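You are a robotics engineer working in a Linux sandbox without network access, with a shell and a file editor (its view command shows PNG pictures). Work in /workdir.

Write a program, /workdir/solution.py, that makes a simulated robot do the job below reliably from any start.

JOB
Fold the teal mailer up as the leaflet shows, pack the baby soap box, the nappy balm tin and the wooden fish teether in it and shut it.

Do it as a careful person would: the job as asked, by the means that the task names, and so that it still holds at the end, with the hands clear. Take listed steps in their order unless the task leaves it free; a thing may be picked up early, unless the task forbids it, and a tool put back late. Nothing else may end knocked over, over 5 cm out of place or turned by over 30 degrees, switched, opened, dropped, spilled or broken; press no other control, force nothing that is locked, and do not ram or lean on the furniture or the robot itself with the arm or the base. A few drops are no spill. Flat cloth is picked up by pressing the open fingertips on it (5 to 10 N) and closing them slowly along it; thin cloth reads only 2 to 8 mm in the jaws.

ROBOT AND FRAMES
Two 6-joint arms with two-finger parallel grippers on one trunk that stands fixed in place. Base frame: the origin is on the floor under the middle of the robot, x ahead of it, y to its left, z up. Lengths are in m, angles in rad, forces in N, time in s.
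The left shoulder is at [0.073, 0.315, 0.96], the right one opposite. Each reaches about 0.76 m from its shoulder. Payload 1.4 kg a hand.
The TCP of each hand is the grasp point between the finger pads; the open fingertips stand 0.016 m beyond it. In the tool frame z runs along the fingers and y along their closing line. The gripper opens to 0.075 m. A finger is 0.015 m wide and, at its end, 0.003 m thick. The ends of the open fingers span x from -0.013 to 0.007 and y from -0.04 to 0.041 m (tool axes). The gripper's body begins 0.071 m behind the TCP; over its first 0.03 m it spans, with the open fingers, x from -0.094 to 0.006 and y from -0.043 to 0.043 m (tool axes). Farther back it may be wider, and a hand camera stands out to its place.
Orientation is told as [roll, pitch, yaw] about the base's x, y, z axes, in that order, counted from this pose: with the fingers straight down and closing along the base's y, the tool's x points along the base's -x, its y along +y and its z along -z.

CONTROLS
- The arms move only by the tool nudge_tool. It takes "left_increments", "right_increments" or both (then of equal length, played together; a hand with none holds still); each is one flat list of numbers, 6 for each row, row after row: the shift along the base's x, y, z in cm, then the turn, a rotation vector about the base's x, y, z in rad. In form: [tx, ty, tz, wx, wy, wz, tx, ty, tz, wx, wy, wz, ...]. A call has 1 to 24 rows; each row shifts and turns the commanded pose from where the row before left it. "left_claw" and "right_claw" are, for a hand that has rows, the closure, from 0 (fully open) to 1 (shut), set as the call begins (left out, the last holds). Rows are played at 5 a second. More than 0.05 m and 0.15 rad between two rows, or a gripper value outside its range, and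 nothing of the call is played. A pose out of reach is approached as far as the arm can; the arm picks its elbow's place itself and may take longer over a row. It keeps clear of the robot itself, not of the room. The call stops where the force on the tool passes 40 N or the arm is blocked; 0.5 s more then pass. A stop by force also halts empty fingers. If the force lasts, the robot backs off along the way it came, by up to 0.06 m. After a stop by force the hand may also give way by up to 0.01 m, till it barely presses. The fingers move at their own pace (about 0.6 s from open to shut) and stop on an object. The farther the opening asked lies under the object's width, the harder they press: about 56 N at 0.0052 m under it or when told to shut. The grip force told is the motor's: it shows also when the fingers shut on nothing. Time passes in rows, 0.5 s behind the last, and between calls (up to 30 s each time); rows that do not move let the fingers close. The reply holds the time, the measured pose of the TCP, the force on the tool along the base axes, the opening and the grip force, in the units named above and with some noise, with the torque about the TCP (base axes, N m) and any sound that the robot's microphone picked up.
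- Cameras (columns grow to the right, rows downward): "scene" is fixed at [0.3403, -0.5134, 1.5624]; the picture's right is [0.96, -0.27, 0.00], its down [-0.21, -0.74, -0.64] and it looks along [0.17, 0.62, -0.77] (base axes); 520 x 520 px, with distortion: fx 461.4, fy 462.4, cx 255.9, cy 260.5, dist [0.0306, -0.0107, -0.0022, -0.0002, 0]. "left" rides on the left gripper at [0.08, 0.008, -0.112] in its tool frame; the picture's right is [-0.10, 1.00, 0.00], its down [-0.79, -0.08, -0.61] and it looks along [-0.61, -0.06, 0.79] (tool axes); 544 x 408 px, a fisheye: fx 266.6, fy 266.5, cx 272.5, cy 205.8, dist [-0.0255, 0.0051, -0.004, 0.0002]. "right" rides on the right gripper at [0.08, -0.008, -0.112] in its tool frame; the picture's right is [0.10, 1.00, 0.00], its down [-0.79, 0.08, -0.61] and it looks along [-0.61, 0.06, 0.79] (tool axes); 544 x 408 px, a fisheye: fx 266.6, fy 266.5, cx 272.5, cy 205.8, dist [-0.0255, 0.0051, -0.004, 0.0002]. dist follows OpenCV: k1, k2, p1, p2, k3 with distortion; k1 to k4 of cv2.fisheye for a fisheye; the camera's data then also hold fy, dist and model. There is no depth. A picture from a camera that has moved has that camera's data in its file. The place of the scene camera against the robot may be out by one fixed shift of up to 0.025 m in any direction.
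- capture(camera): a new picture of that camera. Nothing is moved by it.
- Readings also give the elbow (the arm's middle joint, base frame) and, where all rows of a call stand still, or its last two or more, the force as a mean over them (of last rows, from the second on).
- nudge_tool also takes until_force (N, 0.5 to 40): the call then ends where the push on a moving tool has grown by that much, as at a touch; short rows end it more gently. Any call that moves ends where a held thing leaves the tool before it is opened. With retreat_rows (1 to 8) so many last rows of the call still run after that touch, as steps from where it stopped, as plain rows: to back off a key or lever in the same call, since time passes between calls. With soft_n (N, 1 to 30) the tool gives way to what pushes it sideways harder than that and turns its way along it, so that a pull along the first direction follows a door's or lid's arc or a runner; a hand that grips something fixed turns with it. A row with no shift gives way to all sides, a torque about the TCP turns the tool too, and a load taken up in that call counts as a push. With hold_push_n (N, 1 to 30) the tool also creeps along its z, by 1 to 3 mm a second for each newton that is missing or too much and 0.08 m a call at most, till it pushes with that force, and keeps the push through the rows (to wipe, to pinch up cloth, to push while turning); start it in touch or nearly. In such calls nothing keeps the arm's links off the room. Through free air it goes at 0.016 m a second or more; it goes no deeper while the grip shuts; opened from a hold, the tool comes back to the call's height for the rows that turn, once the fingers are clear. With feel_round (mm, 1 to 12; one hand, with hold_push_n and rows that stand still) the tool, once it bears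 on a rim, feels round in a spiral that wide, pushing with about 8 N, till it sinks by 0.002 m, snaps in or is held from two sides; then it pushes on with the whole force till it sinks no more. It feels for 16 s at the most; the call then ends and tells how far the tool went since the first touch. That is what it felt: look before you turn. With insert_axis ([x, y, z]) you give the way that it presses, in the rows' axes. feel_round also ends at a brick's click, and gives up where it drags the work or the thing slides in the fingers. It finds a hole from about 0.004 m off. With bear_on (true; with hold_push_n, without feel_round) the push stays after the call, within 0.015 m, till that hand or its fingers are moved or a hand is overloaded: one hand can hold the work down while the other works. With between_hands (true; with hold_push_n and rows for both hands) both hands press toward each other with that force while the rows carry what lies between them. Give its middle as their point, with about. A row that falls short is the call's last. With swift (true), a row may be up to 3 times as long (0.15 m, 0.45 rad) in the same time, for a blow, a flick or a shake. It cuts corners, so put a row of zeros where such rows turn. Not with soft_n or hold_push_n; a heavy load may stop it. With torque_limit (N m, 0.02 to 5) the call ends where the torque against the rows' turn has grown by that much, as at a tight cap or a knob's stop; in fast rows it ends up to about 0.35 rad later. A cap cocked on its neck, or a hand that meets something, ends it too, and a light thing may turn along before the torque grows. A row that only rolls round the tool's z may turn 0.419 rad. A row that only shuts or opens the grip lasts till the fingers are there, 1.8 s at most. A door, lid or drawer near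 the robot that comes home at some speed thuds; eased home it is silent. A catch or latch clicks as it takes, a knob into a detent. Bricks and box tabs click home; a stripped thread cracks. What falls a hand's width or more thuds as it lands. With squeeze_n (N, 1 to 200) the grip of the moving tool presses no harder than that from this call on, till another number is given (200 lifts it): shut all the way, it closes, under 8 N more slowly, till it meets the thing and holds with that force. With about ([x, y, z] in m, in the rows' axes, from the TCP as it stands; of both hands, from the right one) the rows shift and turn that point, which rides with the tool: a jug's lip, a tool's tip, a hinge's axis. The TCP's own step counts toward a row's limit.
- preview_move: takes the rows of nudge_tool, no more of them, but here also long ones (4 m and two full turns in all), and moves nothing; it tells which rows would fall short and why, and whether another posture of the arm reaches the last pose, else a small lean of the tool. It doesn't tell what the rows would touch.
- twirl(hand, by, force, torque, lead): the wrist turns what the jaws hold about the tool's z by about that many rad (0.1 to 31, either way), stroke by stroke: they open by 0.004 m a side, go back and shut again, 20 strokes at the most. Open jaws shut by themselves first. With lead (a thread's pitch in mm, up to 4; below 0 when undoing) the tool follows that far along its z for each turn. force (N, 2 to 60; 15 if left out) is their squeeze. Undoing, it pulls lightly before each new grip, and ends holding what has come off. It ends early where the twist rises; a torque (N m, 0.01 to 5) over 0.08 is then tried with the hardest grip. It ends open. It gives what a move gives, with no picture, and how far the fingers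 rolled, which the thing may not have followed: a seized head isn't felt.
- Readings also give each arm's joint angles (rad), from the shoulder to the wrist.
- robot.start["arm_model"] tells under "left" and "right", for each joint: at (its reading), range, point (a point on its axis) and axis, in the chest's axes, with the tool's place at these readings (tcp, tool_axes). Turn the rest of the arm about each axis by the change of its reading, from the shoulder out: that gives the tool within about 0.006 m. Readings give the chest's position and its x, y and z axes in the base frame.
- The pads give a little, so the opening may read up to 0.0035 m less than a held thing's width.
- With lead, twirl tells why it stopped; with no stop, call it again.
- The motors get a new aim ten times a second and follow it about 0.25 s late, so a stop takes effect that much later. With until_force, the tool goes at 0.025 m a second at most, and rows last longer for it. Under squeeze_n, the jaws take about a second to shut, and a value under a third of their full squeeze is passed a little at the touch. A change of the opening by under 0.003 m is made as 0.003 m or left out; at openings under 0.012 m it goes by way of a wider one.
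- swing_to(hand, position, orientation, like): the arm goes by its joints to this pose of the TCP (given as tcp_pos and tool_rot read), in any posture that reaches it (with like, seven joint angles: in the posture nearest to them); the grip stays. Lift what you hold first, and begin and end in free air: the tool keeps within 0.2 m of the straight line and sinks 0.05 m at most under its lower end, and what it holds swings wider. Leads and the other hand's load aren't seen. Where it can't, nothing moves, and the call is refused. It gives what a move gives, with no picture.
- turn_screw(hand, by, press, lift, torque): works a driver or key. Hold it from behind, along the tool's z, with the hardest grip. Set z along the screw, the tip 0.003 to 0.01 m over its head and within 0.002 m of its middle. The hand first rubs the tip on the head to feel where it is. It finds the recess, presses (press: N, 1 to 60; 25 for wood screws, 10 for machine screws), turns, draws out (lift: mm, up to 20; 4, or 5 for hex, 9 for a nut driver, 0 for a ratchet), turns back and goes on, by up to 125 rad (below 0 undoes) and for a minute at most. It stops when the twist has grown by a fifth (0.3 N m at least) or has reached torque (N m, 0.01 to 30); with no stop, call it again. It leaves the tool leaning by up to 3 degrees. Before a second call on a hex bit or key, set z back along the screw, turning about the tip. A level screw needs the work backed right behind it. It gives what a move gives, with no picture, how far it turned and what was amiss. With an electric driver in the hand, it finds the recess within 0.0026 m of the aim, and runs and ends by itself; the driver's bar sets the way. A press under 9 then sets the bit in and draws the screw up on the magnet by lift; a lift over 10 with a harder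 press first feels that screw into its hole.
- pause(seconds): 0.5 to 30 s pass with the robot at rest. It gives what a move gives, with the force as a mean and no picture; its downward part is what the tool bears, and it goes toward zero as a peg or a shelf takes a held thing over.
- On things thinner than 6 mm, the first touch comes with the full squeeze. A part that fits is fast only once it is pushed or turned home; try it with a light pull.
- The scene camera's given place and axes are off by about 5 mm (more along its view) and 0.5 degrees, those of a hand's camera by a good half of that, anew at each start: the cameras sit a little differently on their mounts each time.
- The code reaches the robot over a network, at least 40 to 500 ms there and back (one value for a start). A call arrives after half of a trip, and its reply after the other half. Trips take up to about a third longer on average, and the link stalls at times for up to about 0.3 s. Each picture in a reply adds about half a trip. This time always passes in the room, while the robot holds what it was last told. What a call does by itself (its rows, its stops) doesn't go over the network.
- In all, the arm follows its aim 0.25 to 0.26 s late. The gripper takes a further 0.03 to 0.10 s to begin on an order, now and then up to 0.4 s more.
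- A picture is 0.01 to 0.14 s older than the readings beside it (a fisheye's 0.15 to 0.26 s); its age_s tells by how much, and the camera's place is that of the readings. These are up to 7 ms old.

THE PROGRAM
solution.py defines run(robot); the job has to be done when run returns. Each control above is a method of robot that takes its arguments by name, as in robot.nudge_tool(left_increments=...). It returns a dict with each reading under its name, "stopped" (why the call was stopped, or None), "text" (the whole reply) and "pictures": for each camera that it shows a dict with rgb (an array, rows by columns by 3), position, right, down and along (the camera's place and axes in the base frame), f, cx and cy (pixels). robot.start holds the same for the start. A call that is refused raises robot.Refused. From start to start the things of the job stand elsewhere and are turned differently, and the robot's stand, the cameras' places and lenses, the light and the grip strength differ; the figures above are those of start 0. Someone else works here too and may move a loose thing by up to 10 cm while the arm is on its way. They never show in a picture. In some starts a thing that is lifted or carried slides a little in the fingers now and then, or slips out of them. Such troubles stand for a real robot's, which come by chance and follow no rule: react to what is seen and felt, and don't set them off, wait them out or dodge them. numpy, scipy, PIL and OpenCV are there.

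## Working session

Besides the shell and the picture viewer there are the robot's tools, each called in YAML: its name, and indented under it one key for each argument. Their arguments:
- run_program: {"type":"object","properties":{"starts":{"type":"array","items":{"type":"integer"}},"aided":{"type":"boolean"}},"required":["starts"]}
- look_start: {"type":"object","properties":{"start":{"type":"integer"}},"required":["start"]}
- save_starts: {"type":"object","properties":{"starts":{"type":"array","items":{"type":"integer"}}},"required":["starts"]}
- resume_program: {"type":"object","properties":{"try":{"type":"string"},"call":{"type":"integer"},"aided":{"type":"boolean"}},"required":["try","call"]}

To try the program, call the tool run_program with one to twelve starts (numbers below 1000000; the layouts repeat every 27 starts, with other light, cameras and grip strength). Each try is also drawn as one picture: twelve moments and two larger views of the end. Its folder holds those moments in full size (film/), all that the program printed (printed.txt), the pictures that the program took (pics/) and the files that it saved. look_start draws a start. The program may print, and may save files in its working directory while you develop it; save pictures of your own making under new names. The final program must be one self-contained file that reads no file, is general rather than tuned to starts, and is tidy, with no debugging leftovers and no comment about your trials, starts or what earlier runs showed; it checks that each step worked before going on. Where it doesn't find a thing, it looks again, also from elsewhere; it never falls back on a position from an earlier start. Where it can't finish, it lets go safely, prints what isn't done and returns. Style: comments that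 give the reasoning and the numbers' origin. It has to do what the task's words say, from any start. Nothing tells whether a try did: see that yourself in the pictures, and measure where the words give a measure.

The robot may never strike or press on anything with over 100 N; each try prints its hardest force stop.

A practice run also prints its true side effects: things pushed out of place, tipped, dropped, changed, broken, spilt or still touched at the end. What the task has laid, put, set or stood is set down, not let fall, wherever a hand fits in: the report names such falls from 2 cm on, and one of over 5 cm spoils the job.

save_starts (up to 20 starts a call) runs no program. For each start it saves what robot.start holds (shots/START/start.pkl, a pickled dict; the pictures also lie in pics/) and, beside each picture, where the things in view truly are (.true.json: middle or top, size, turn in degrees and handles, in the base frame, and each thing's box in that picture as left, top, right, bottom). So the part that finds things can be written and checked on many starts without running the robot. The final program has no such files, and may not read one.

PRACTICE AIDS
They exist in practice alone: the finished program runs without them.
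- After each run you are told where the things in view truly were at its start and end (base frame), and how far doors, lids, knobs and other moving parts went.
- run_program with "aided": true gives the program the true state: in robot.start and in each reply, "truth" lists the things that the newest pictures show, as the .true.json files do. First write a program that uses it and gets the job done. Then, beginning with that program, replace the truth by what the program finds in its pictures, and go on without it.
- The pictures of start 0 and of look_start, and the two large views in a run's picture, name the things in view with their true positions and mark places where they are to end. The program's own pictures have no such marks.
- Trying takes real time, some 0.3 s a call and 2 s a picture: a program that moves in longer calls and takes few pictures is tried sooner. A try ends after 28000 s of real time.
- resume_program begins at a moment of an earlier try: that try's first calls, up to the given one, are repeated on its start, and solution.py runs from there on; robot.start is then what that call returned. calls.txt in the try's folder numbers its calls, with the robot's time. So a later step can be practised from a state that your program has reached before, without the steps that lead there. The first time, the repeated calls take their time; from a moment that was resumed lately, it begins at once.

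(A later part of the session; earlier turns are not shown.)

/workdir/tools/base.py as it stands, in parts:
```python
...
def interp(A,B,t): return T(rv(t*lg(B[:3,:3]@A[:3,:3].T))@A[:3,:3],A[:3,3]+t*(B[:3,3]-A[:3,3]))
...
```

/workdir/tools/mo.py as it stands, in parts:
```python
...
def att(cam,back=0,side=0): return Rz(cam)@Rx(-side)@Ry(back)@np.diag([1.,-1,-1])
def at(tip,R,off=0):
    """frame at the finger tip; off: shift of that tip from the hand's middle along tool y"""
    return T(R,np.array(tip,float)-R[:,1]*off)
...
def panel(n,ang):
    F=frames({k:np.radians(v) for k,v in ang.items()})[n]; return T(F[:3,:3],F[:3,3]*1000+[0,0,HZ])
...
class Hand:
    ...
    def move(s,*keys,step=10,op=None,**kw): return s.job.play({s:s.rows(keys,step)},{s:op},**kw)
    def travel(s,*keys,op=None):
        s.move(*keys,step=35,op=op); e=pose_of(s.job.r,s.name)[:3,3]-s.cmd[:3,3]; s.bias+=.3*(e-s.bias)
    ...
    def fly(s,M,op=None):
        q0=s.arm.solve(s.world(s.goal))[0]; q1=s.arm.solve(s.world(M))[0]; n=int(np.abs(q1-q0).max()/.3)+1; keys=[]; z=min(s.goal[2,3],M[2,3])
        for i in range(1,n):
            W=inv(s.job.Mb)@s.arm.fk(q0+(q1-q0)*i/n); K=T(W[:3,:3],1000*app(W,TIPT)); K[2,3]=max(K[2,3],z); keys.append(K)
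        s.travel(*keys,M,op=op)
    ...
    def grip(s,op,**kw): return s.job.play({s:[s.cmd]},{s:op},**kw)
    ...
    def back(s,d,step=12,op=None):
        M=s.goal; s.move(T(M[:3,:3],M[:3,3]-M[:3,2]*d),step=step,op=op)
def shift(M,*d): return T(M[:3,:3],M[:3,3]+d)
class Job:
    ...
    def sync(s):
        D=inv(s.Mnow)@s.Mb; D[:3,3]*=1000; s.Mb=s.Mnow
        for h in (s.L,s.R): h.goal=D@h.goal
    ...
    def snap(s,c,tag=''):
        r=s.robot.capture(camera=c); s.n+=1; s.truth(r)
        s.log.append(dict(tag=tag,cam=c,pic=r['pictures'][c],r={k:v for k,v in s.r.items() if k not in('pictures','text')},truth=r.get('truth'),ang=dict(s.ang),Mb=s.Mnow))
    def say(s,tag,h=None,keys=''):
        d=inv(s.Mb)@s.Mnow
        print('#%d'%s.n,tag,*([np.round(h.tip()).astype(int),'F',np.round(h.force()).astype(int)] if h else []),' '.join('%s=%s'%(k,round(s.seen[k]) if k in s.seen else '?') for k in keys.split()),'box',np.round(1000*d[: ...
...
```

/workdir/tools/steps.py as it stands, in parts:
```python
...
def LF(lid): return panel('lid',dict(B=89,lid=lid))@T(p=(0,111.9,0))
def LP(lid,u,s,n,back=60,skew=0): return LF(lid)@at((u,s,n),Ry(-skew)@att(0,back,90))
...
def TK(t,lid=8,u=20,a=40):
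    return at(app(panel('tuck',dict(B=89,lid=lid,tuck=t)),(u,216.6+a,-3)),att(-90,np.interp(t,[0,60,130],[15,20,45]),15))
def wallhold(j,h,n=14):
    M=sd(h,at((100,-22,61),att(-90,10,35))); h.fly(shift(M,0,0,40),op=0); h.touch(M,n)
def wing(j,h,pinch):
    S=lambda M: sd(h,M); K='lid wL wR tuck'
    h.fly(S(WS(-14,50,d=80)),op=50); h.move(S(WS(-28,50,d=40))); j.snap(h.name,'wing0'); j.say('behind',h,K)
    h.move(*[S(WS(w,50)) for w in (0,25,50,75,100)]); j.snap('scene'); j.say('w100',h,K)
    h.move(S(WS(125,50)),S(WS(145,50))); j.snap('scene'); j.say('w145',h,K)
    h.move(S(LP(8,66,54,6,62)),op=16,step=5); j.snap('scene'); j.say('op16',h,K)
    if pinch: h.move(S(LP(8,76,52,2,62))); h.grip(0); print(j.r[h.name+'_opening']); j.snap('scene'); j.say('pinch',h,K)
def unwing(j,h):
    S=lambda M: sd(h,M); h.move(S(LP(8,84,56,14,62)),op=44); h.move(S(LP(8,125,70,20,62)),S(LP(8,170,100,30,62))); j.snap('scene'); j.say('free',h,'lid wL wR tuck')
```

```bash
cd /workdir; tail -2 runs/072_start9/calls.txt; cat > solution.py <<'E'
import sys; sys.path.insert(0,'/workdir/tools')
from steps import *
@guarded
def run(j,L,R):
    j.snap('scene'); j.sync(); K='lid wL wR tuck'
    def see(tag,h=R): j.snap('scene'); j.say(tag,h,K)
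    wallhold(j,L); A=att(-20,55,0)
    H=lambda lid,u,n: at(app(LF(lid),(u,122,n)),A)
    R.fly(shift(H(-28,130,0),0,0,20),op=56); R.move(H(-28,66,0)); see('fork')
    R.move(H(-10,66,14),H(8,66,18),step=8); see('pushed')
    R.move(LP(8,68,122,8,55),op=20); R.move(LP(8,68,122,0,55)); R.grip(0); print(j.r['right_opening']); see('pinch')
    L.move(shift(L.goal,-20,0,30)); see('Lfree'); j.sync()
    wing(j,L,True)
    R.grip(30); R.back(45); see('Rfree'); j.sync()
    wing(j,R,False); unwing(j,R)
E
```

```text
338 458.6 s nudge_tool
339 458.9 s capture
```

resume_program:
  try: "072_start9"
  call: 339
  aided: true

```text
start 9: the program ran to its end; ended at 520 s after 47 calls; force stops 0; side effects: gift mailer lid is still touched; gift mailer left dust is still touched; wooden fish teether was let fall 4 cm into its place; picture: runs/073_start9/film.png
truly, at the start (base frame, m): teal mailer middle [0.333, 0.003, 0.741], turned -91.0 degrees; baby soap box middle [0.469, 0.451, 0.749], turned 64.0 degrees; teal mailer inside top [0.337, 0.003, 0.743], turned -91.0 degrees; nappy balm tin middle [0.491, 0.267, 0.749], turned -99.0 degrees; wooden fish teether middle [0.286, -0.413, 0.749], turned 152.0 degrees; teal mailer right outer wall middle [0.33, -0.13, 0.741], turned to -0.0 degrees (shut 90.0, open 0.0); teal mailer right wall top middle [0.329, -0.162, 0.741], turned to 0.0 degrees (shut 90.0, open 0.0); teal mailer right front ear middle [0.249, -0.119, 0.741], turned to -0.0 degrees (shut 90.0, open 0.0); teal mailer right back ear middle [0.412, -0.123, 0.741], turned to 0.0 degrees (shut 90.0, open 0.0); teal mailer right inner wall middle [0.329, -0.194, 0.741], turned to 0.0 degrees (shut 90.0, open 0.0); teal mailer front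 wall middle [0.25, 0.005, 0.741], turned to 0.0 degrees (shut 90.0, open 0.0); teal mailer back wall middle [0.416, 0.001, 0.741], turned to -0.0 degrees (shut 90.0, open 0.0); teal mailer left wall top middle [0.337, 0.167, 0.741], turned to 0.0 degrees (shut 90.0, open 0.0); teal mailer left outer wall middle [0.336, 0.135, 0.741], turned to -0.0 degrees (shut 90.0, open 0.0); teal mailer left front ear middle [0.254, 0.128, 0.741], turned to -0.0 degrees (shut 90.0, open 0.0); teal mailer left inner wall middle [0.338, 0.199, 0.741], turned to 0.0 degrees (shut 90.0, open 0.0)
truly, at the end (base frame, m): teal mailer middle [0.408, -0.026, 0.741], turned -88.0 degrees; baby soap box middle [0.414, 0.034, 0.752], turned -5.0 degrees; teal mailer inside top [0.412, -0.026, 0.743], turned -88.0 degrees; nappy balm tin middle [0.407, -0.025, 0.752], turned -7.0 degrees; wooden fish teether middle [0.4, -0.217, 0.749], turned 140.0 degrees; teal mailer left lid wing middle [0.449, 0.046, 0.852], turned to 172.0 degrees (shut 90.0, open 0.0); teal mailer left wall top middle [0.404, 0.074, 0.8], turned to 86.2 degrees (shut 90.0, open 0.0); teal mailer lid middle [0.455, -0.024, 0.852], turned to 5.1 degrees (shut 90.0, open 0.0); teal mailer left inner wall middle [0.405, 0.07, 0.771], turned to 93.1 degrees (shut 90.0, open 0.0); teal mailer left outer wall middle [0.404, 0.077, 0.771], turned to 89.5 degrees (shut 90.0, open 0.0); teal mailer right lid wing middle [0.437, -0.12, 0.85], turned to 82.3 degrees (shut 90.0, open 0.0); teal mailer tuck flap middle [0.446, -0.025, 0.929], turned to 0.8 degrees (shut 90.0, open 0.0); teal mailer left front ear middle [0.374, 0.073, 0.769], turned to 89.5 degrees (shut 90.0, open 0.0); teal mailer back wall middle [0.461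, -0.024, 0.771], turned to 91.3 degrees (shut 90.0, open 0.0); teal mailer right wall top middle [0.411, -0.126, 0.799], turned to 92.5 degrees (shut 90.0, open 0.0); teal mailer right outer wall middle [0.411, -0.13, 0.771], turned to 89.5 degrees (shut 90.0, open 0.0)
truly, parts that move: teal mailer right outer wall turns from 90 (shut) to 0 (open) degrees: -0 at the start, -0 to 89.5 on the way, 89.5 at the end; teal mailer right wall top turns from 90 (shut) to 0 (open) degrees: 0 at the start, 0 to 92.6 on the way, 92.5 at the end; teal mailer right front ear turns from 90 (shut) to 0 (open) degrees: -0 at the start, -0 to 89.5 on the way, 89.5 at the end; teal mailer right back ear turns from 90 (shut) to 0 (open) degrees: 0 at the start, 0 to 0 on the way, 0 at the end; teal mailer right inner wall turns from 90 (shut) to 0 (open) degrees: 0 at the start, 0 to 86.8 on the way, 86.8 at the end; teal mailer front wall turns from 90 (shut) to 0 (open) degrees: 0 at the start, 0 to 89.5 on the way, 89.5 at the end; teal mailer back wall turns from 90 (shut) to 0 (open) degrees: -0 at the start, -0 to 91.3 on the way, 91.3 at the end; teal mailer left wall top turns from 90 (shut) to 0 (open) degrees: 0 at the start, 0 to 86.3 on the way, 86.2 at the end
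state 458.6_0.3460_0.2126_0.9269_0.3424_-0.2468_0.9275.pkl 0.0024 459.4
  touch [-96.4 -20.5  61.1] [-97.3 -19.4  61.4] [-2.  1. 14.]
#12 fork [ 66 112 168] F [1 0 1] lid=-28 wL=1 wR=6 tuck=0 box [3 0] 0
#14 pushed [ 68  31 181] F [1 4 0] lid=-3 wL=-8 wR=6 tuck=2 box [ 4 -3] -2
0.0021
#18 pinch [ 68  42 181] F [-1 -1  0] lid=0 wL=0 wR=6 tuck=6 box [ 9 -5] -1
#20 Lfree [ 68  42 181] F [-1 -1  0] lid=0 wL=0 wR=6 tuck=6 box [ 9 -5] -1
#23 behind [-126   93  121] F [-1  2  0] lid=0 wL=0 wR=6 tuck=6 box [0 0] 0
#25 w100 [-92  34 112] F [-2  2  0] lid=1 wL=97 wR=6 tuck=4 box [ 1 -3] 1
#27 w145 [-65  45 115] F [-1 -4  0] lid=1 wL=138 wR=6 tuck=5 box [ 2 -1] 1
#29 op16 [-66  46 115] F [0 1 2] lid=3 wL=156 wR=6 tuck=3 box [2 4] 1
0.0049
#32 pinch [-74  47 113] F [0 0 2] lid=5 wL=172 wR=6 tuck=1 box [0 3] 1
#35 Rfree [ 96  45 205] F [-1  0 -1] lid=5 wL=172 wR=6 tuck=1 box [1 4] 2
#38 behind [127  94 122] F [ 2  3 -1] lid=5 wL=172 wR=6 tuck=1 box [0 1] 0
#40 w100 [ 93  37 114] F [ 3  3 -1] lid=5 wL=172 wR=94 tuck=1 box [0 1] 0
#42 w145 [ 65  45 116] F [ 1 -4  1] lid=5 wL=172 wR=137 tuck=1 box [0 2] 1
#44 op16 [ 65  48 115] F [0 3 1] lid=5 wL=172 wR=160 tuck=1 box [-1  4] 2
#47 free [171  12 153] F [-1  1 -2] lid=5 wL=172 wR=82 tuck=1 box [-1  4] 2
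calls 47 {'F': 90, 'B': 91, 'lid': 5, 'eFR': 90, 'eBR': 90, 'oR': 90, 'tR': 92, 'iR': 87, 'wR': 82, 'eFL': 90, 'eBL': 90, 'oL': 90, 'tL': 86, 'iL': 93, 'wL': 172}
```

```bash
cd /workdir; tail -1 runs/073_start9/calls.txt; cat >> tools/steps.py <<'E'
def AP(lid,op,back=25,side=0,u=25,s=78):
    """rear finger's tip on the lid's back, s from its hinge"""
    R=att(0,back,side); y=R[:,1]*np.sign(R[1,1]); return T(R,app(LF(lid),(u,s,-3))-y*op/2)
E
cat > solution.py <<'E'
import sys; sys.path.insert(0,'/workdir/tools')
from steps import *
@guarded
def run(j,L,R):
    j.snap('scene'); j.sync(); K='lid wL wR tuck'
    def see(tag,h=R): j.snap('scene'); j.say(tag,h,K)
    R.travel(shift(R.goal,0,0,70),op=0); R.fly(shift(TK(-25),0,0,45)); R.move(TK(-25)); see('behind')
    R.move(*[TK(t) for t in (0,30,60,90)]); see('90'); R.move(TK(110),TK(130)); see('130')
    R.move(TK(100),TK(70),shift(TK(50),0,-10,25)); see('off')
    unwing(j,L); wallhold(j,L); see('hold'); j.sync()
    R.fly(shift(AP(-14,70),0,0,70),op=70); R.move(AP(-14,70)); see('straddle'); j.snap('right')
    for lid in (10,25,40,50): R.move(AP(lid,70,s=np.interp(lid,[10,50],[78,68]))); see('l%d'%lid)
    j.snap('right','l50'); j.snap('left','l50')
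E
```

```text
386 519.4 s capture
```

resume_program:
  try: "073_start9"
  call: 386
  aided: true

```text
start 9: the program ran to its end; ended at 567 s after 36 calls; force stops 0; side effects: gift mailer left roll is still touched; wooden fish teether was let fall 4 cm into its place; picture: runs/074_start9/film.png
truly, at the start (base frame, m): teal mailer middle [0.333, 0.003, 0.741], turned -91.0 degrees; baby soap box middle [0.469, 0.451, 0.749], turned 64.0 degrees; teal mailer inside top [0.337, 0.003, 0.743], turned -91.0 degrees; nappy balm tin middle [0.491, 0.267, 0.749], turned -99.0 degrees; wooden fish teether middle [0.286, -0.413, 0.749], turned 152.0 degrees; teal mailer right outer wall middle [0.33, -0.13, 0.741], turned to -0.0 degrees (shut 90.0, open 0.0); teal mailer right wall top middle [0.329, -0.162, 0.741], turned to 0.0 degrees (shut 90.0, open 0.0); teal mailer right front ear middle [0.249, -0.119, 0.741], turned to -0.0 degrees (shut 90.0, open 0.0); teal mailer right back ear middle [0.412, -0.123, 0.741], turned to 0.0 degrees (shut 90.0, open 0.0); teal mailer right inner wall middle [0.329, -0.194, 0.741], turned to 0.0 degrees (shut 90.0, open 0.0); teal mailer front wall middle [0.25, 0.005, 0.741], turned to 0.0 degrees (shut 90.0, open 0.0); teal mailer back wall middle [0.416, 0.001, 0.741], turned to -0.0 degrees (shut 90.0, open 0.0); teal mailer left wall top middle [0.337, 0.167, 0.741], turned to 0.0 degrees (shut 90.0, open 0.0); teal mailer left outer wall middle [0.336, 0.135, 0.741], turned to -0.0 degrees (shut 90.0, open 0.0); teal mailer left front ear middle [0.254, 0.128, 0.741], turned to -0.0 degrees (shut 90.0, open 0.0); teal mailer left inner wall middle [0.338, 0.199, 0.741], turned to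 0.0 degrees (shut 90.0, open 0.0)
truly, at the end (base frame, m): teal mailer middle [0.397, -0.029, 0.741], turned -90.0 degrees; baby soap box middle [0.405, 0.031, 0.752], turned -7.0 degrees; teal mailer inside top [0.401, -0.029, 0.743], turned -90.0 degrees; nappy balm tin middle [0.396, -0.028, 0.752], turned -9.0 degrees; wooden fish teether middle [0.4, -0.217, 0.749], turned 140.0 degrees; teal mailer left wall top middle [0.397, 0.072, 0.8], turned to 86.2 degrees (shut 90.0, open 0.0); teal mailer left outer wall middle [0.397, 0.075, 0.771], turned to 89.5 degrees (shut 90.0, open 0.0); teal mailer left front ear middle [0.367, 0.072, 0.769], turned to 89.5 degrees (shut 90.0, open 0.0); teal mailer left inner wall middle [0.397, 0.068, 0.771], turned to 93.1 degrees (shut 90.0, open 0.0); teal mailer left lid wing middle [0.442, 0.058, 0.855], turned to 103.4 degrees (shut 90.0, open 0.0); teal mailer right wall top middle [0.397, -0.129, 0.799], turned to 92.5 degrees (shut 90.0, open 0.0); teal mailer right lid wing middle [0.441, -0.124, 0.856], turned to 82.2 degrees (shut 90.0, open 0.0); teal mailer lid middle [0.462, -0.029, 0.851], turned to -10.3 degrees (shut 90.0, open 0.0); teal mailer front wall middle [0.343, -0.028, 0.77], turned to 89.6 degrees (shut 90.0, open 0.0); teal mailer right inner wall middle [0.397, -0.125, 0.771], turned to 86.8 degrees (shut 90.0, open 0.0); teal mailer right outer wall middle [0.397, -0.132, 0.771], turned to 89.5 degrees (shut 90.0, open 0.0)
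truly, parts that move: teal mailer right outer wall turns from 90 (shut) to 0 (open) degrees: -0 at the start, -0 to 89.5 on the way, 89.5 at the end; teal mailer right wall top turns from 90 (shut) to 0 (open) degrees: 0 at the start, 0 to 92.6 on the way, 92.5 at the end; teal mailer right front ear turns from 90 (shut) to 0 (open) degrees: -0 at the start, -0 to -0 on the way, -0 at the end; teal mailer right back ear turns from 90 (shut) to 0 (open) degrees: 0 at the start, 0 to 0 on the way, 0 at the end; teal mailer right inner wall turns from 90 (shut) to 0 (open) degrees: 0 at the start, 0 to 86.8 on the way, 86.8 at the end; teal mailer front wall turns from 90 (shut) to 0 (open) degrees: 0 at the start, 0 to 89.6 on the way, 89.6 at the end; teal mailer back wall turns from 90 (shut) to 0 (open) degrees: -0 at the start, -0 to 91.3 on the way, 89.1 at the end; teal mailer left wall top turns from 90 (shut) to 0 (open) degrees: 0 at the start, 0 to 86.3 on the way, 86.2 at the end
state 519.1_0.4453_0.0602_0.8696_0.4131_-0.2138_0.9065.pkl 0.0007 519.4
#5 behind [ 19  58 201] F [-1  5  2] lid=5 wL=172 wR=82 tuck=1 box [0 0] 0
#7 90 [ 12  30 184] F [0 3 8] lid=6 wL=172 wR=82 tuck=34 box [ 0 -1] -1
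#9 130 [  8  40 172] F [ 1  0 11] lid=7 wL=172 wR=82 tuck=51 box [-1  1] -1
#11 off [ 20   2 214] F [ 1 -2 -2] lid=4 wL=172 wR=82 tuck=24 box [  2 -11] -2
#14 free [-170   13  154] F [ 1  0 -1] lid=-3 wL=104 wR=82 tuck=24 box [  2 -11] -2
  touch [-97.6 -22.7  61.5] [-98.9 -21.   62. ] [-1.  2. 14.]
#22 hold [ 20   2 214] F [ 0 -1  0] lid=-3 wL=104 wR=82 tuck=24 box [  2 -11] -3
#25 straddle [ 26  41 136] F [ 1 -4  1] lid=-22 wL=103 wR=82 tuck=18 box [0 0] 0
#28 l10 [ 25  10 136] F [-2  4  0] lid=-11 wL=103 wR=82 tuck=18 box [0 0] 0
#30 l25 [ 24  -7 127] F [-1  2  0] lid=-10 wL=103 wR=82 tuck=18 box [0 0] 1
#32 l40 [ 25 -22 115] F [-1  0  0] lid=-10 wL=103 wR=82 tuck=18 box [0 0] 1
#34 l50 [ 25 -28 105] F [-2  3 -1] lid=-10 wL=103 wR=82 tuck=? box [0 0] 0
calls 36 {'F': 90, 'B': 89, 'lid': -10, 'tuck': 18, 'eFR': 90, 'eBR': 90, 'oR': 90, 'tR': 92, 'iR': 87, 'wR': 82, 'eFL': 90, 'eBL': 90, 'oL': 90, 'tL': 86, 'iL': 93, 'wL': 103}
```

```bash
cd /workdir; cat > solution.py <<'E'
import sys; sys.path.insert(0,'/workdir/tools')
from steps import *
@guarded
def run(j,L,R):
    j.snap('scene'); j.sync(); K='lid wL wR tuck'
    def see(tag,h=R): j.snap('scene'); j.say(tag,h,K)
    R.travel(shift(R.goal,0,0,70),op=0); R.fly(shift(TK(-30),0,0,45)); R.move(TK(-30,a=44))
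    def N(t,n): return panel('tuck',dict(B=89,lid=8,tuck=t))[:3,2]*n
    R.move(*[(TK(t,a=44),N(t,5)) for t in (0,20,40,60)],step=6); see('60')
    R.move(*[(TK(t,a=42),N(t,4)) for t in (80,100,115,130)],step=6); see('130')
    R.move(TK(100),TK(70),shift(TK(50),0,-10,25)); see('off'); R.travel(at((120,-30,220),att(0,25,0)))
    unwing(j,L); j.sync(); A=att(180,10,50)
    L.fly(at((-60,-40,135),A),op=0); L.move(at((-60,20,115),A)); see('in',L)
    for u in (-100,-110): L.move(at((u,20,115),A)); see('hook',L)
    L.move(at((-75,15,115),A),at((-70,-40,130),A)); see('out',L)
    wallhold(j,L); see('hold'); j.sync()
    R.fly(shift(AP(-14,70),0,0,70),op=70); R.move(AP(-14,70)); see('straddle'); j.snap('right')
    for lid in (10,25,40,50): R.move(AP(lid,70,s=np.interp(lid,[10,50],[78,68]))); see('l%d'%lid)
    j.snap('right','l50'); j.snap('left','l50')
E
```

```text
(no output)
```

resume_program:
  try: "073_start9"
  call: 386
  aided: true

```text
start 9: the program ran to its end; ended at 581 s after 45 calls; force stops 0; side effects: gift mailer lid is still touched; gift mailer left roll is still touched; wooden fish teether was let fall 4 cm into its place; picture: runs/075_start9/film.png
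truly, at the start (base frame, m): teal mailer middle [0.333, 0.003, 0.741], turned -91.0 degrees; baby soap box middle [0.469, 0.451, 0.749], turned 64.0 degrees; teal mailer inside top [0.337, 0.003, 0.743], turned -91.0 degrees; nappy balm tin middle [0.491, 0.267, 0.749], turned -99.0 degrees; wooden fish teether middle [0.286, -0.413, 0.749], turned 152.0 degrees; teal mailer right outer wall middle [0.33, -0.13, 0.741], turned to -0.0 degrees (shut 90.0, open 0.0); teal mailer right wall top middle [0.329, -0.162, 0.741], turned to 0.0 degrees (shut 90.0, open 0.0); teal mailer right front ear middle [0.249, -0.119, 0.741], turned to -0.0 degrees (shut 90.0, open 0.0); teal mailer right back ear middle [0.412, -0.123, 0.741], turned to 0.0 degrees (shut 90.0, open 0.0); teal mailer right inner wall middle [0.329, -0.194, 0.741], turned to 0.0 degrees (shut 90.0, open 0.0); teal mailer front wall middle [0.25, 0.005, 0.741], turned to 0.0 degrees (shut 90.0, open 0.0); teal mailer back wall middle [0.416, 0.001, 0.741], turned to -0.0 degrees (shut 90.0, open 0.0); teal mailer left wall top middle [0.337, 0.167, 0.741], turned to 0.0 degrees (shut 90.0, open 0.0); teal mailer left outer wall middle [0.336, 0.135, 0.741], turned to -0.0 degrees (shut 90.0, open 0.0); teal mailer left front ear middle [0.254, 0.128, 0.741], turned to -0.0 degrees (shut 90.0, open 0.0); teal mailer left inner wall middle [0.338, 0.199, 0.741], turned to 0.0 degrees (shut 90.0, open 0.0)
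truly, at the end (base frame, m): teal mailer middle [0.398, -0.027, 0.741], turned -90.0 degrees; baby soap box middle [0.405, 0.033, 0.752], turned -6.0 degrees; teal mailer inside top [0.402, -0.027, 0.743], turned -90.0 degrees; nappy balm tin middle [0.396, -0.026, 0.752], turned -9.0 degrees; wooden fish teether middle [0.4, -0.217, 0.749], turned 140.0 degrees; teal mailer left wall top middle [0.397, 0.073, 0.8], turned to 86.4 degrees (shut 90.0, open 0.0); teal mailer left lid wing middle [0.407, 0.067, 0.837], turned to 85.2 degrees (shut 90.0, open 0.0); teal mailer left front ear middle [0.367, 0.073, 0.769], turned to 90.0 degrees (shut 90.0, open 0.0); teal mailer left outer wall middle [0.397, 0.076, 0.771], turned to 90.4 degrees (shut 90.0, open 0.0); teal mailer tuck flap middle [0.382, -0.027, 0.908], turned to 23.8 degrees (shut 90.0, open 0.0); teal mailer left inner wall middle [0.397, 0.069, 0.771], turned to 93.0 degrees (shut 90.0, open 0.0); teal mailer lid middle [0.426, -0.027, 0.846], turned to 26.5 degrees (shut 90.0, open 0.0); teal mailer right lid wing middle [0.407, -0.122, 0.837], turned to 82.2 degrees (shut 90.0, open 0.0); teal mailer right wall top middle [0.398, -0.127, 0.799], turned to 92.4 degrees (shut 90.0, open 0.0); teal mailer front wall middle [0.344, -0.027, 0.77], turned to 89.6 degrees (shut 90.0, open 0.0); teal mailer right inner wall middle [0.398, -0.123, 0.771], turned to 86.8 degrees (shut 90.0, open 0.0)
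truly, parts that move: teal mailer right outer wall turns from 90 (shut) to 0 (open) degrees: -0 at the start, -0 to 89.5 on the way, 89.5 at the end; teal mailer right wall top turns from 90 (shut) to 0 (open) degrees: 0 at the start, 0 to 92.5 on the way, 92.4 at the end; teal mailer right front ear turns from 90 (shut) to 0 (open) degrees: -0 at the start, -0 to -0 on the way, -0 at the end; teal mailer right back ear turns from 90 (shut) to 0 (open) degrees: 0 at the start, 0 to 0 on the way, 0 at the end; teal mailer right inner wall turns from 90 (shut) to 0 (open) degrees: 0 at the start, 0 to 86.8 on the way, 86.8 at the end; teal mailer front wall turns from 90 (shut) to 0 (open) degrees: 0 at the start, 0 to 89.6 on the way, 89.6 at the end; teal mailer back wall turns from 90 (shut) to 0 (open) degrees: -0 at the start, -0 to 91.3 on the way, 91.3 at the end; teal mailer left wall top turns from 90 (shut) to 0 (open) degrees: 0 at the start, 0 to 86.4 on the way, 86.4 at the end
state 519.1_0.4453_0.0602_0.8696_0.4131_-0.2138_0.9065.pkl 0.0007 519.4
#6 60 [ 19  23 192] F [1 6 8] lid=6 wL=172 wR=82 tuck=18 box [ 1 -7] -3
#8 130 [ 13  40 168] F [ 3 -1 13] lid=7 wL=172 wR=82 tuck=52 box [ 1 -7] -3
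#10 off [ 20   2 213] F [ 0 -3 -1] lid=4 wL=172 wR=82 tuck=24 box [  2 -11] -3
#14 free [-170   12  152] F [ 1  0 -1] lid=-3 wL=104 wR=82 tuck=24 box [  2 -10] -2
#17 in [-63  19 115] F [-2 -3  1] lid=-3 wL=104 wR=82 tuck=24 box [0 0] 0
#19 hook [-99  19 114] F [ 3  1 -2] lid=-5 wL=71 wR=82 tuck=24 box [0 0] 0
#21 hook [-109   19  114] F [ 2  1 -2] lid=-5 wL=61 wR=82 tuck=24 box [-1  0] 0
#23 out [-69 -40 130] F [ 2  2 -1] lid=-6 wL=84 wR=82 tuck=24 box [-1  0] 0
  touch [-97.9 -22.2  62.3] [-98.6 -21.9  61.4] [-3.  0. 14.]
#31 hold [120 -15 219] F [-1  0  1] lid=-6 wL=84 wR=82 tuck=24 box [-1  0] 0
#34 straddle [ 24  44 139] F [0 2 5] lid=-9 wL=84 wR=82 tuck=34 box [0 0] 0
#37 l10 [ 23  13 136] F [-1  3  2] lid=4 wL=84 wR=82 tuck=30 box [0 0] 0
#39 l25 [ 22   1 130] F [-1  3  2] lid=12 wL=84 wR=82 tuck=24 box [0 0] 0
#41 l40 [ 22 -12 118] F [0 3 1] lid=25 wL=84 wR=82 tuck=24 box [0 0] 0
#43 l50 [ 19  -8 112] F [-1  5  4] lid=26 wL=84 wR=82 tuck=24 box [0 0] 0
calls 45 {'F': 90, 'B': 91, 'lid': 26, 'tuck': 24, 'eFR': 90, 'eBR': 90, 'oR': 90, 'tR': 92, 'iR': 87, 'wR': 82, 'eFL': 90, 'eBL': 90, 'oL': 90, 'tL': 86, 'iL': 93, 'wL': 85}
```

```bash
cd /workdir; ls; ls runs | tail -5; wc -l tools/*.py; cat tools/base.py
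```

```text
pics
runs
shots
solution.py
start0
tools
v
071_start9
072_start9
073_start9
074_start9
075_start9
  119 tools/base.py
   45 tools/box.py
   10 tools/c1.py
   25 tools/c2.py
   31 tools/c3.py
   36 tools/c4.py
   10 tools/c5.py
   18 tools/c6.py
   28 tools/cam.py
  120 tools/dev.py
   47 tools/flat.py
   70 tools/geo.py
  161 tools/mo.py
   31 tools/mock.py
   15 tools/mont.py
   25 tools/o1.py
  131 tools/steps.py
  922 total
import numpy as np, cv2, time, pickle, json, sys, os
from scipy.spatial.transform import Rotation as Rot
np.set_printoptions(suppress=True,precision=4,linewidth=200)
DOWN=np.diag([-1.,1.,-1.])
def rv(v): return Rot.from_rotvec(np.asarray(v,float)).as_matrix()
def lg(R): return Rot.from_matrix(R).as_rotvec()
def rpy(a): return Rot.from_euler('xyz',a).as_matrix()@DOWN
def to_rpy(R): return Rot.from_matrix(R@DOWN.T).as_euler('xyz')
def rz(a): return rv([0,0,a])
def T(R=np.eye(3),p=(0,0,0)):
    M=np.eye(4); M[:3,:3]=R; M[:3,3]=p; return M
def inv(M): return T(M[:3,:3].T,-M[:3,:3].T@M[:3,3])
def app(M,P): return np.asarray(P,float)@M[:3,:3].T+M[:3,3]
def unit(v): v=np.asarray(v,float); return v/np.linalg.norm(v)
def rod(a,t):
    x,y,z=a; c,s=np.cos(t),np.sin(t); k=1-c
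    return np.array([[c+x*x*k,x*y*k-z*s,x*z*k+y*s],[y*x*k+z*s,c+y*y*k,y*z*k-x*s],[z*x*k-y*s,z*y*k+x*s,c+z*z*k]])
J=[0,1,3,4,5,6]
class Arm:
    def __init__(s,start,h):
        m=start['arm_model'][h]; s.h=h
        C=T(np.array(start['chest axes']).T,start['chest position'])
        s.at=np.array(m['at'])[J]; s.rng=np.array(m['range'])[J]
        s.pt=app(C,np.array(m['point'])[J]); s.ax=np.array(m['axis'])[J]@C[:3,:3].T
        s.ax/=np.linalg.norm(s.ax,axis=1,keepdims=True)
        R=Rot.from_matrix(np.array(m['tool_axes']).T).as_matrix()
        s.tool=C@T(R,m['tcp'])
    def fk(s,q,full=False):
        R=np.eye(3); p=np.zeros(3); pts=[];axs=[];fr=[]
        for i in range(6):
            pts.append(R@s.pt[i]+p); axs.append(R@s.ax[i])
            Q=rod(s.ax[i],q[i]-s.at[i]); p=p+R@(s.pt[i]-Q@s.pt[i]); R=R@Q; fr.append(T(R,p))
        M=fr[-1]@s.tool
        return (M,np.array(pts),np.array(axs),fr) if full else M
    def ik(s,M,q0,it=40,margin=0.0):
        q=np.array(q0,float)
        for _ in range(it):
            A,pts,axs,_f=s.fk(q,True)
            e=np.r_[M[:3,3]-A[:3,3],0.2*lg(M[:3,:3]@A[:3,:3].T)]
            if np.abs(e).max()<1e-5: break
            Jm=np.c_[np.cross(axs,A[:3,3]-pts),0.2*axs].T
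            d=np.linalg.solve(Jm.T@Jm+1e-5*np.eye(6),Jm.T@e)
            d*=min(1,0.4/np.abs(d).max())
            q=np.clip(q+d,s.rng[:,0]+margin,s.rng[:,1]-margin)
        return q,np.linalg.norm(e)
def _solve(s,M):
    """closed form; returns q and the margin (rad to the nearest limit, <0 if out of reach)"""
    if not hasattr(s,'g'):
        M0,p,ax,_=s.fk(np.zeros(6),True); w=np.array([p[5][0],p[4][1],p[4][2]]); d=p[3]-p[2]
        s.g=(p[0],p[1][0]-p[0][0],p[1][2],p[2][2]-p[1][2],np.hypot(d[0],d[2]),np.arctan2(d[0],d[2]),w[2]-p[3][2],app(inv(M0),w),np.sign(ax[0][2]))
    o,r2,z2,a,b,off,c,w,sg=s.g; W=app(M,w); az=np.arctan2(W[1]-o[1],W[0]-o[0]); R=rz(-az)@M[:3,:3]; z=R[:,2]
    p4=np.arctan2(z[0],z[2])%(2*np.pi); q5=np.arccos(np.clip(sg*z[1],-1,1))
    x=np.hypot(*(W-o)[:2])-r2-c*np.sin(p4); y=W[2]-z2-c*np.cos(p4); d=np.hypot(x,y)
    bend=np.arccos(np.clip((d*d-a*a-b*b)/(2*a*b),-1,1)); q2=np.arctan2(x,y)-np.arctan2(b*np.sin(bend),a+b*np.cos(bend)); q3=bend-off
    x0=np.array([np.cos(p4),0,-np.sin(p4)]); q6=sg*np.arctan2(np.cross(x0,R[:,0])@z,x0@R[:,0])
    q=np.array([sg*az,q2,q3,p4-q2-q3,q5,q6]); return q,min(np.minimum(q-s.rng[:,0],s.rng[:,1]-q).min(),8*(a+b-d))
Arm.solve=_solve
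def pose_of(r,h): return T(rpy(r[h+'_tool_rot']),r[h+'_tcp_pos'])
def q_of(r,h): return np.array(r[h+'_joint angles'])[J]
def interp(A,B,t): return T(rv(t*lg(B[:3,:3]@A[:3,:3].T))@A[:3,:3],A[:3,3]+t*(B[:3,3]-A[:3,3]))
class Abort(Exception): pass
class Bot:
    strict=True
    def __init__(s,robot,start=None):
        s.robot=robot; s.r=robot.start; st=start or robot.start
        s.arm={h:Arm(st,h) for h in ('left','right')}
        s.cmd={h:pose_of(s.r,h) for h in s.arm}; s.log=[]
    def pose(s,h): return pose_of(s.r,h)
    def force(s,h): return np.array(s.r.get(h+'_mean force',s.r[h+'_wrist_force']))
    def play(s,paths,claw={},**kw):
        n=max(len(p) for p in paths.values())
        for k in range(0,n,24):
            a={}
            for h,p in paths.items():
                rows=[]
                for i in range(k,min(n,k+24)):
                    B=p[min(i,len(p)-1)]; A=s.cmd[h]
                    rows+=list(100*(B[:3,3]-A[:3,3]))+list(lg(B[:3,:3]@A[:3,:3].T)); s.cmd[h]=B
                a[h+'_increments']=[float(x) for x in rows]
                if h in claw: a[h+'_claw']=claw[h]
            s.r=s.robot.nudge_tool(**a,**kw)
            extra=[l for l in s.r['text'].split('\n') if not l.startswith(('time_s','left_','right_','chest','left joints','right joints','stops so far'))]
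            if extra: print('  !',extra)
            if s.r['stopped'] or any('short' in l for l in extra):
                for h in paths: s.cmd[h]=s.pose(h)
                if s.strict: raise Abort()
                return False
        return True
    def solve(s,h,M):
        a=s.arm[h]; best=None; d=M[:2,3]-a.pt[0][:2]; sg=np.sign(a.ax[0][2])
        for r in (0,1.3,-1.3):
            q,e=a.ik(M,[sg*np.arctan2(d[1],d[0]),.6,1.4,.6,1.57,r],margin=.03)
            if best is None or e<best[1]-1e-4: best=(q,e)
            if e<1e-4: break
        return best
    def fly(s,h,M,claw=None):
        a=s.arm[h]; q0,_=a.ik(s.cmd[h],q_of(s.r,h)); q1,e=s.solve(h,M)
        if e>1e-3: print('  unreachable',h,M[:3,3],q1,e); M=a.fk(q1)
        n=int(np.abs(q1-q0).max()/.2)+1
        W=[a.fk(q0+(q1-q0)*(i+1)/n) for i in range(n-1)]+[M]; z=min(s.cmd[h][2,3],M[2,3])
        for w in W: w[2,3]=max(w[2,3],z)
        return s.go(h,W,claw=claw)
    def line(s,A,B,step=0.03,turn=0.12):
        n=int(max(1,np.ceil(np.linalg.norm(B[:3,3]-A[:3,3])/step),np.ceil(np.linalg.norm(lg(B[:3,:3]@A[:3,:3].T))/turn)))
        return [interp(A,B,(i+1)/n) for i in range(n)]
    def go(s,h,B,step=0.03,claw=None,**kw):
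        Bs=B if isinstance(B,list) else [B]; p=[];A=s.cmd[h]
        for B in Bs: p+=s.line(A,B,step); A=B
        return s.play({h:p},{} if claw is None else {h:claw},**kw)
    def swing(s,h,B,**kw):
        s.r=s.robot.swing_to(hand=h,position=[float(x) for x in B[:3,3]],orientation=[float(x) for x in to_rpy(B[:3,:3])],**kw); s.cmd[h]=B
        if s.r['stopped']: print('STOP',s.r['stopped']); s.cmd[h]=s.pose(h)
    def snap(s,c,tag=''):
        r=s.robot.capture(camera=c); p=r['pictures'][c]
        s.log.append(dict(tag=tag,cam=c,pic=p,r={k:v for k,v in s.r.items() if k not in('pictures','text')},truth=r.get('truth'),cmd=dict(s.cmd)))
        return p
    def save(s): pickle.dump(s.log,open('log.pkl','wb'))
def tool(z,x):
    z=unit(z); x=np.asarray(x,float); x=unit(x-z*(x@z)); return np.c_[x,np.cross(z,x),z]
```

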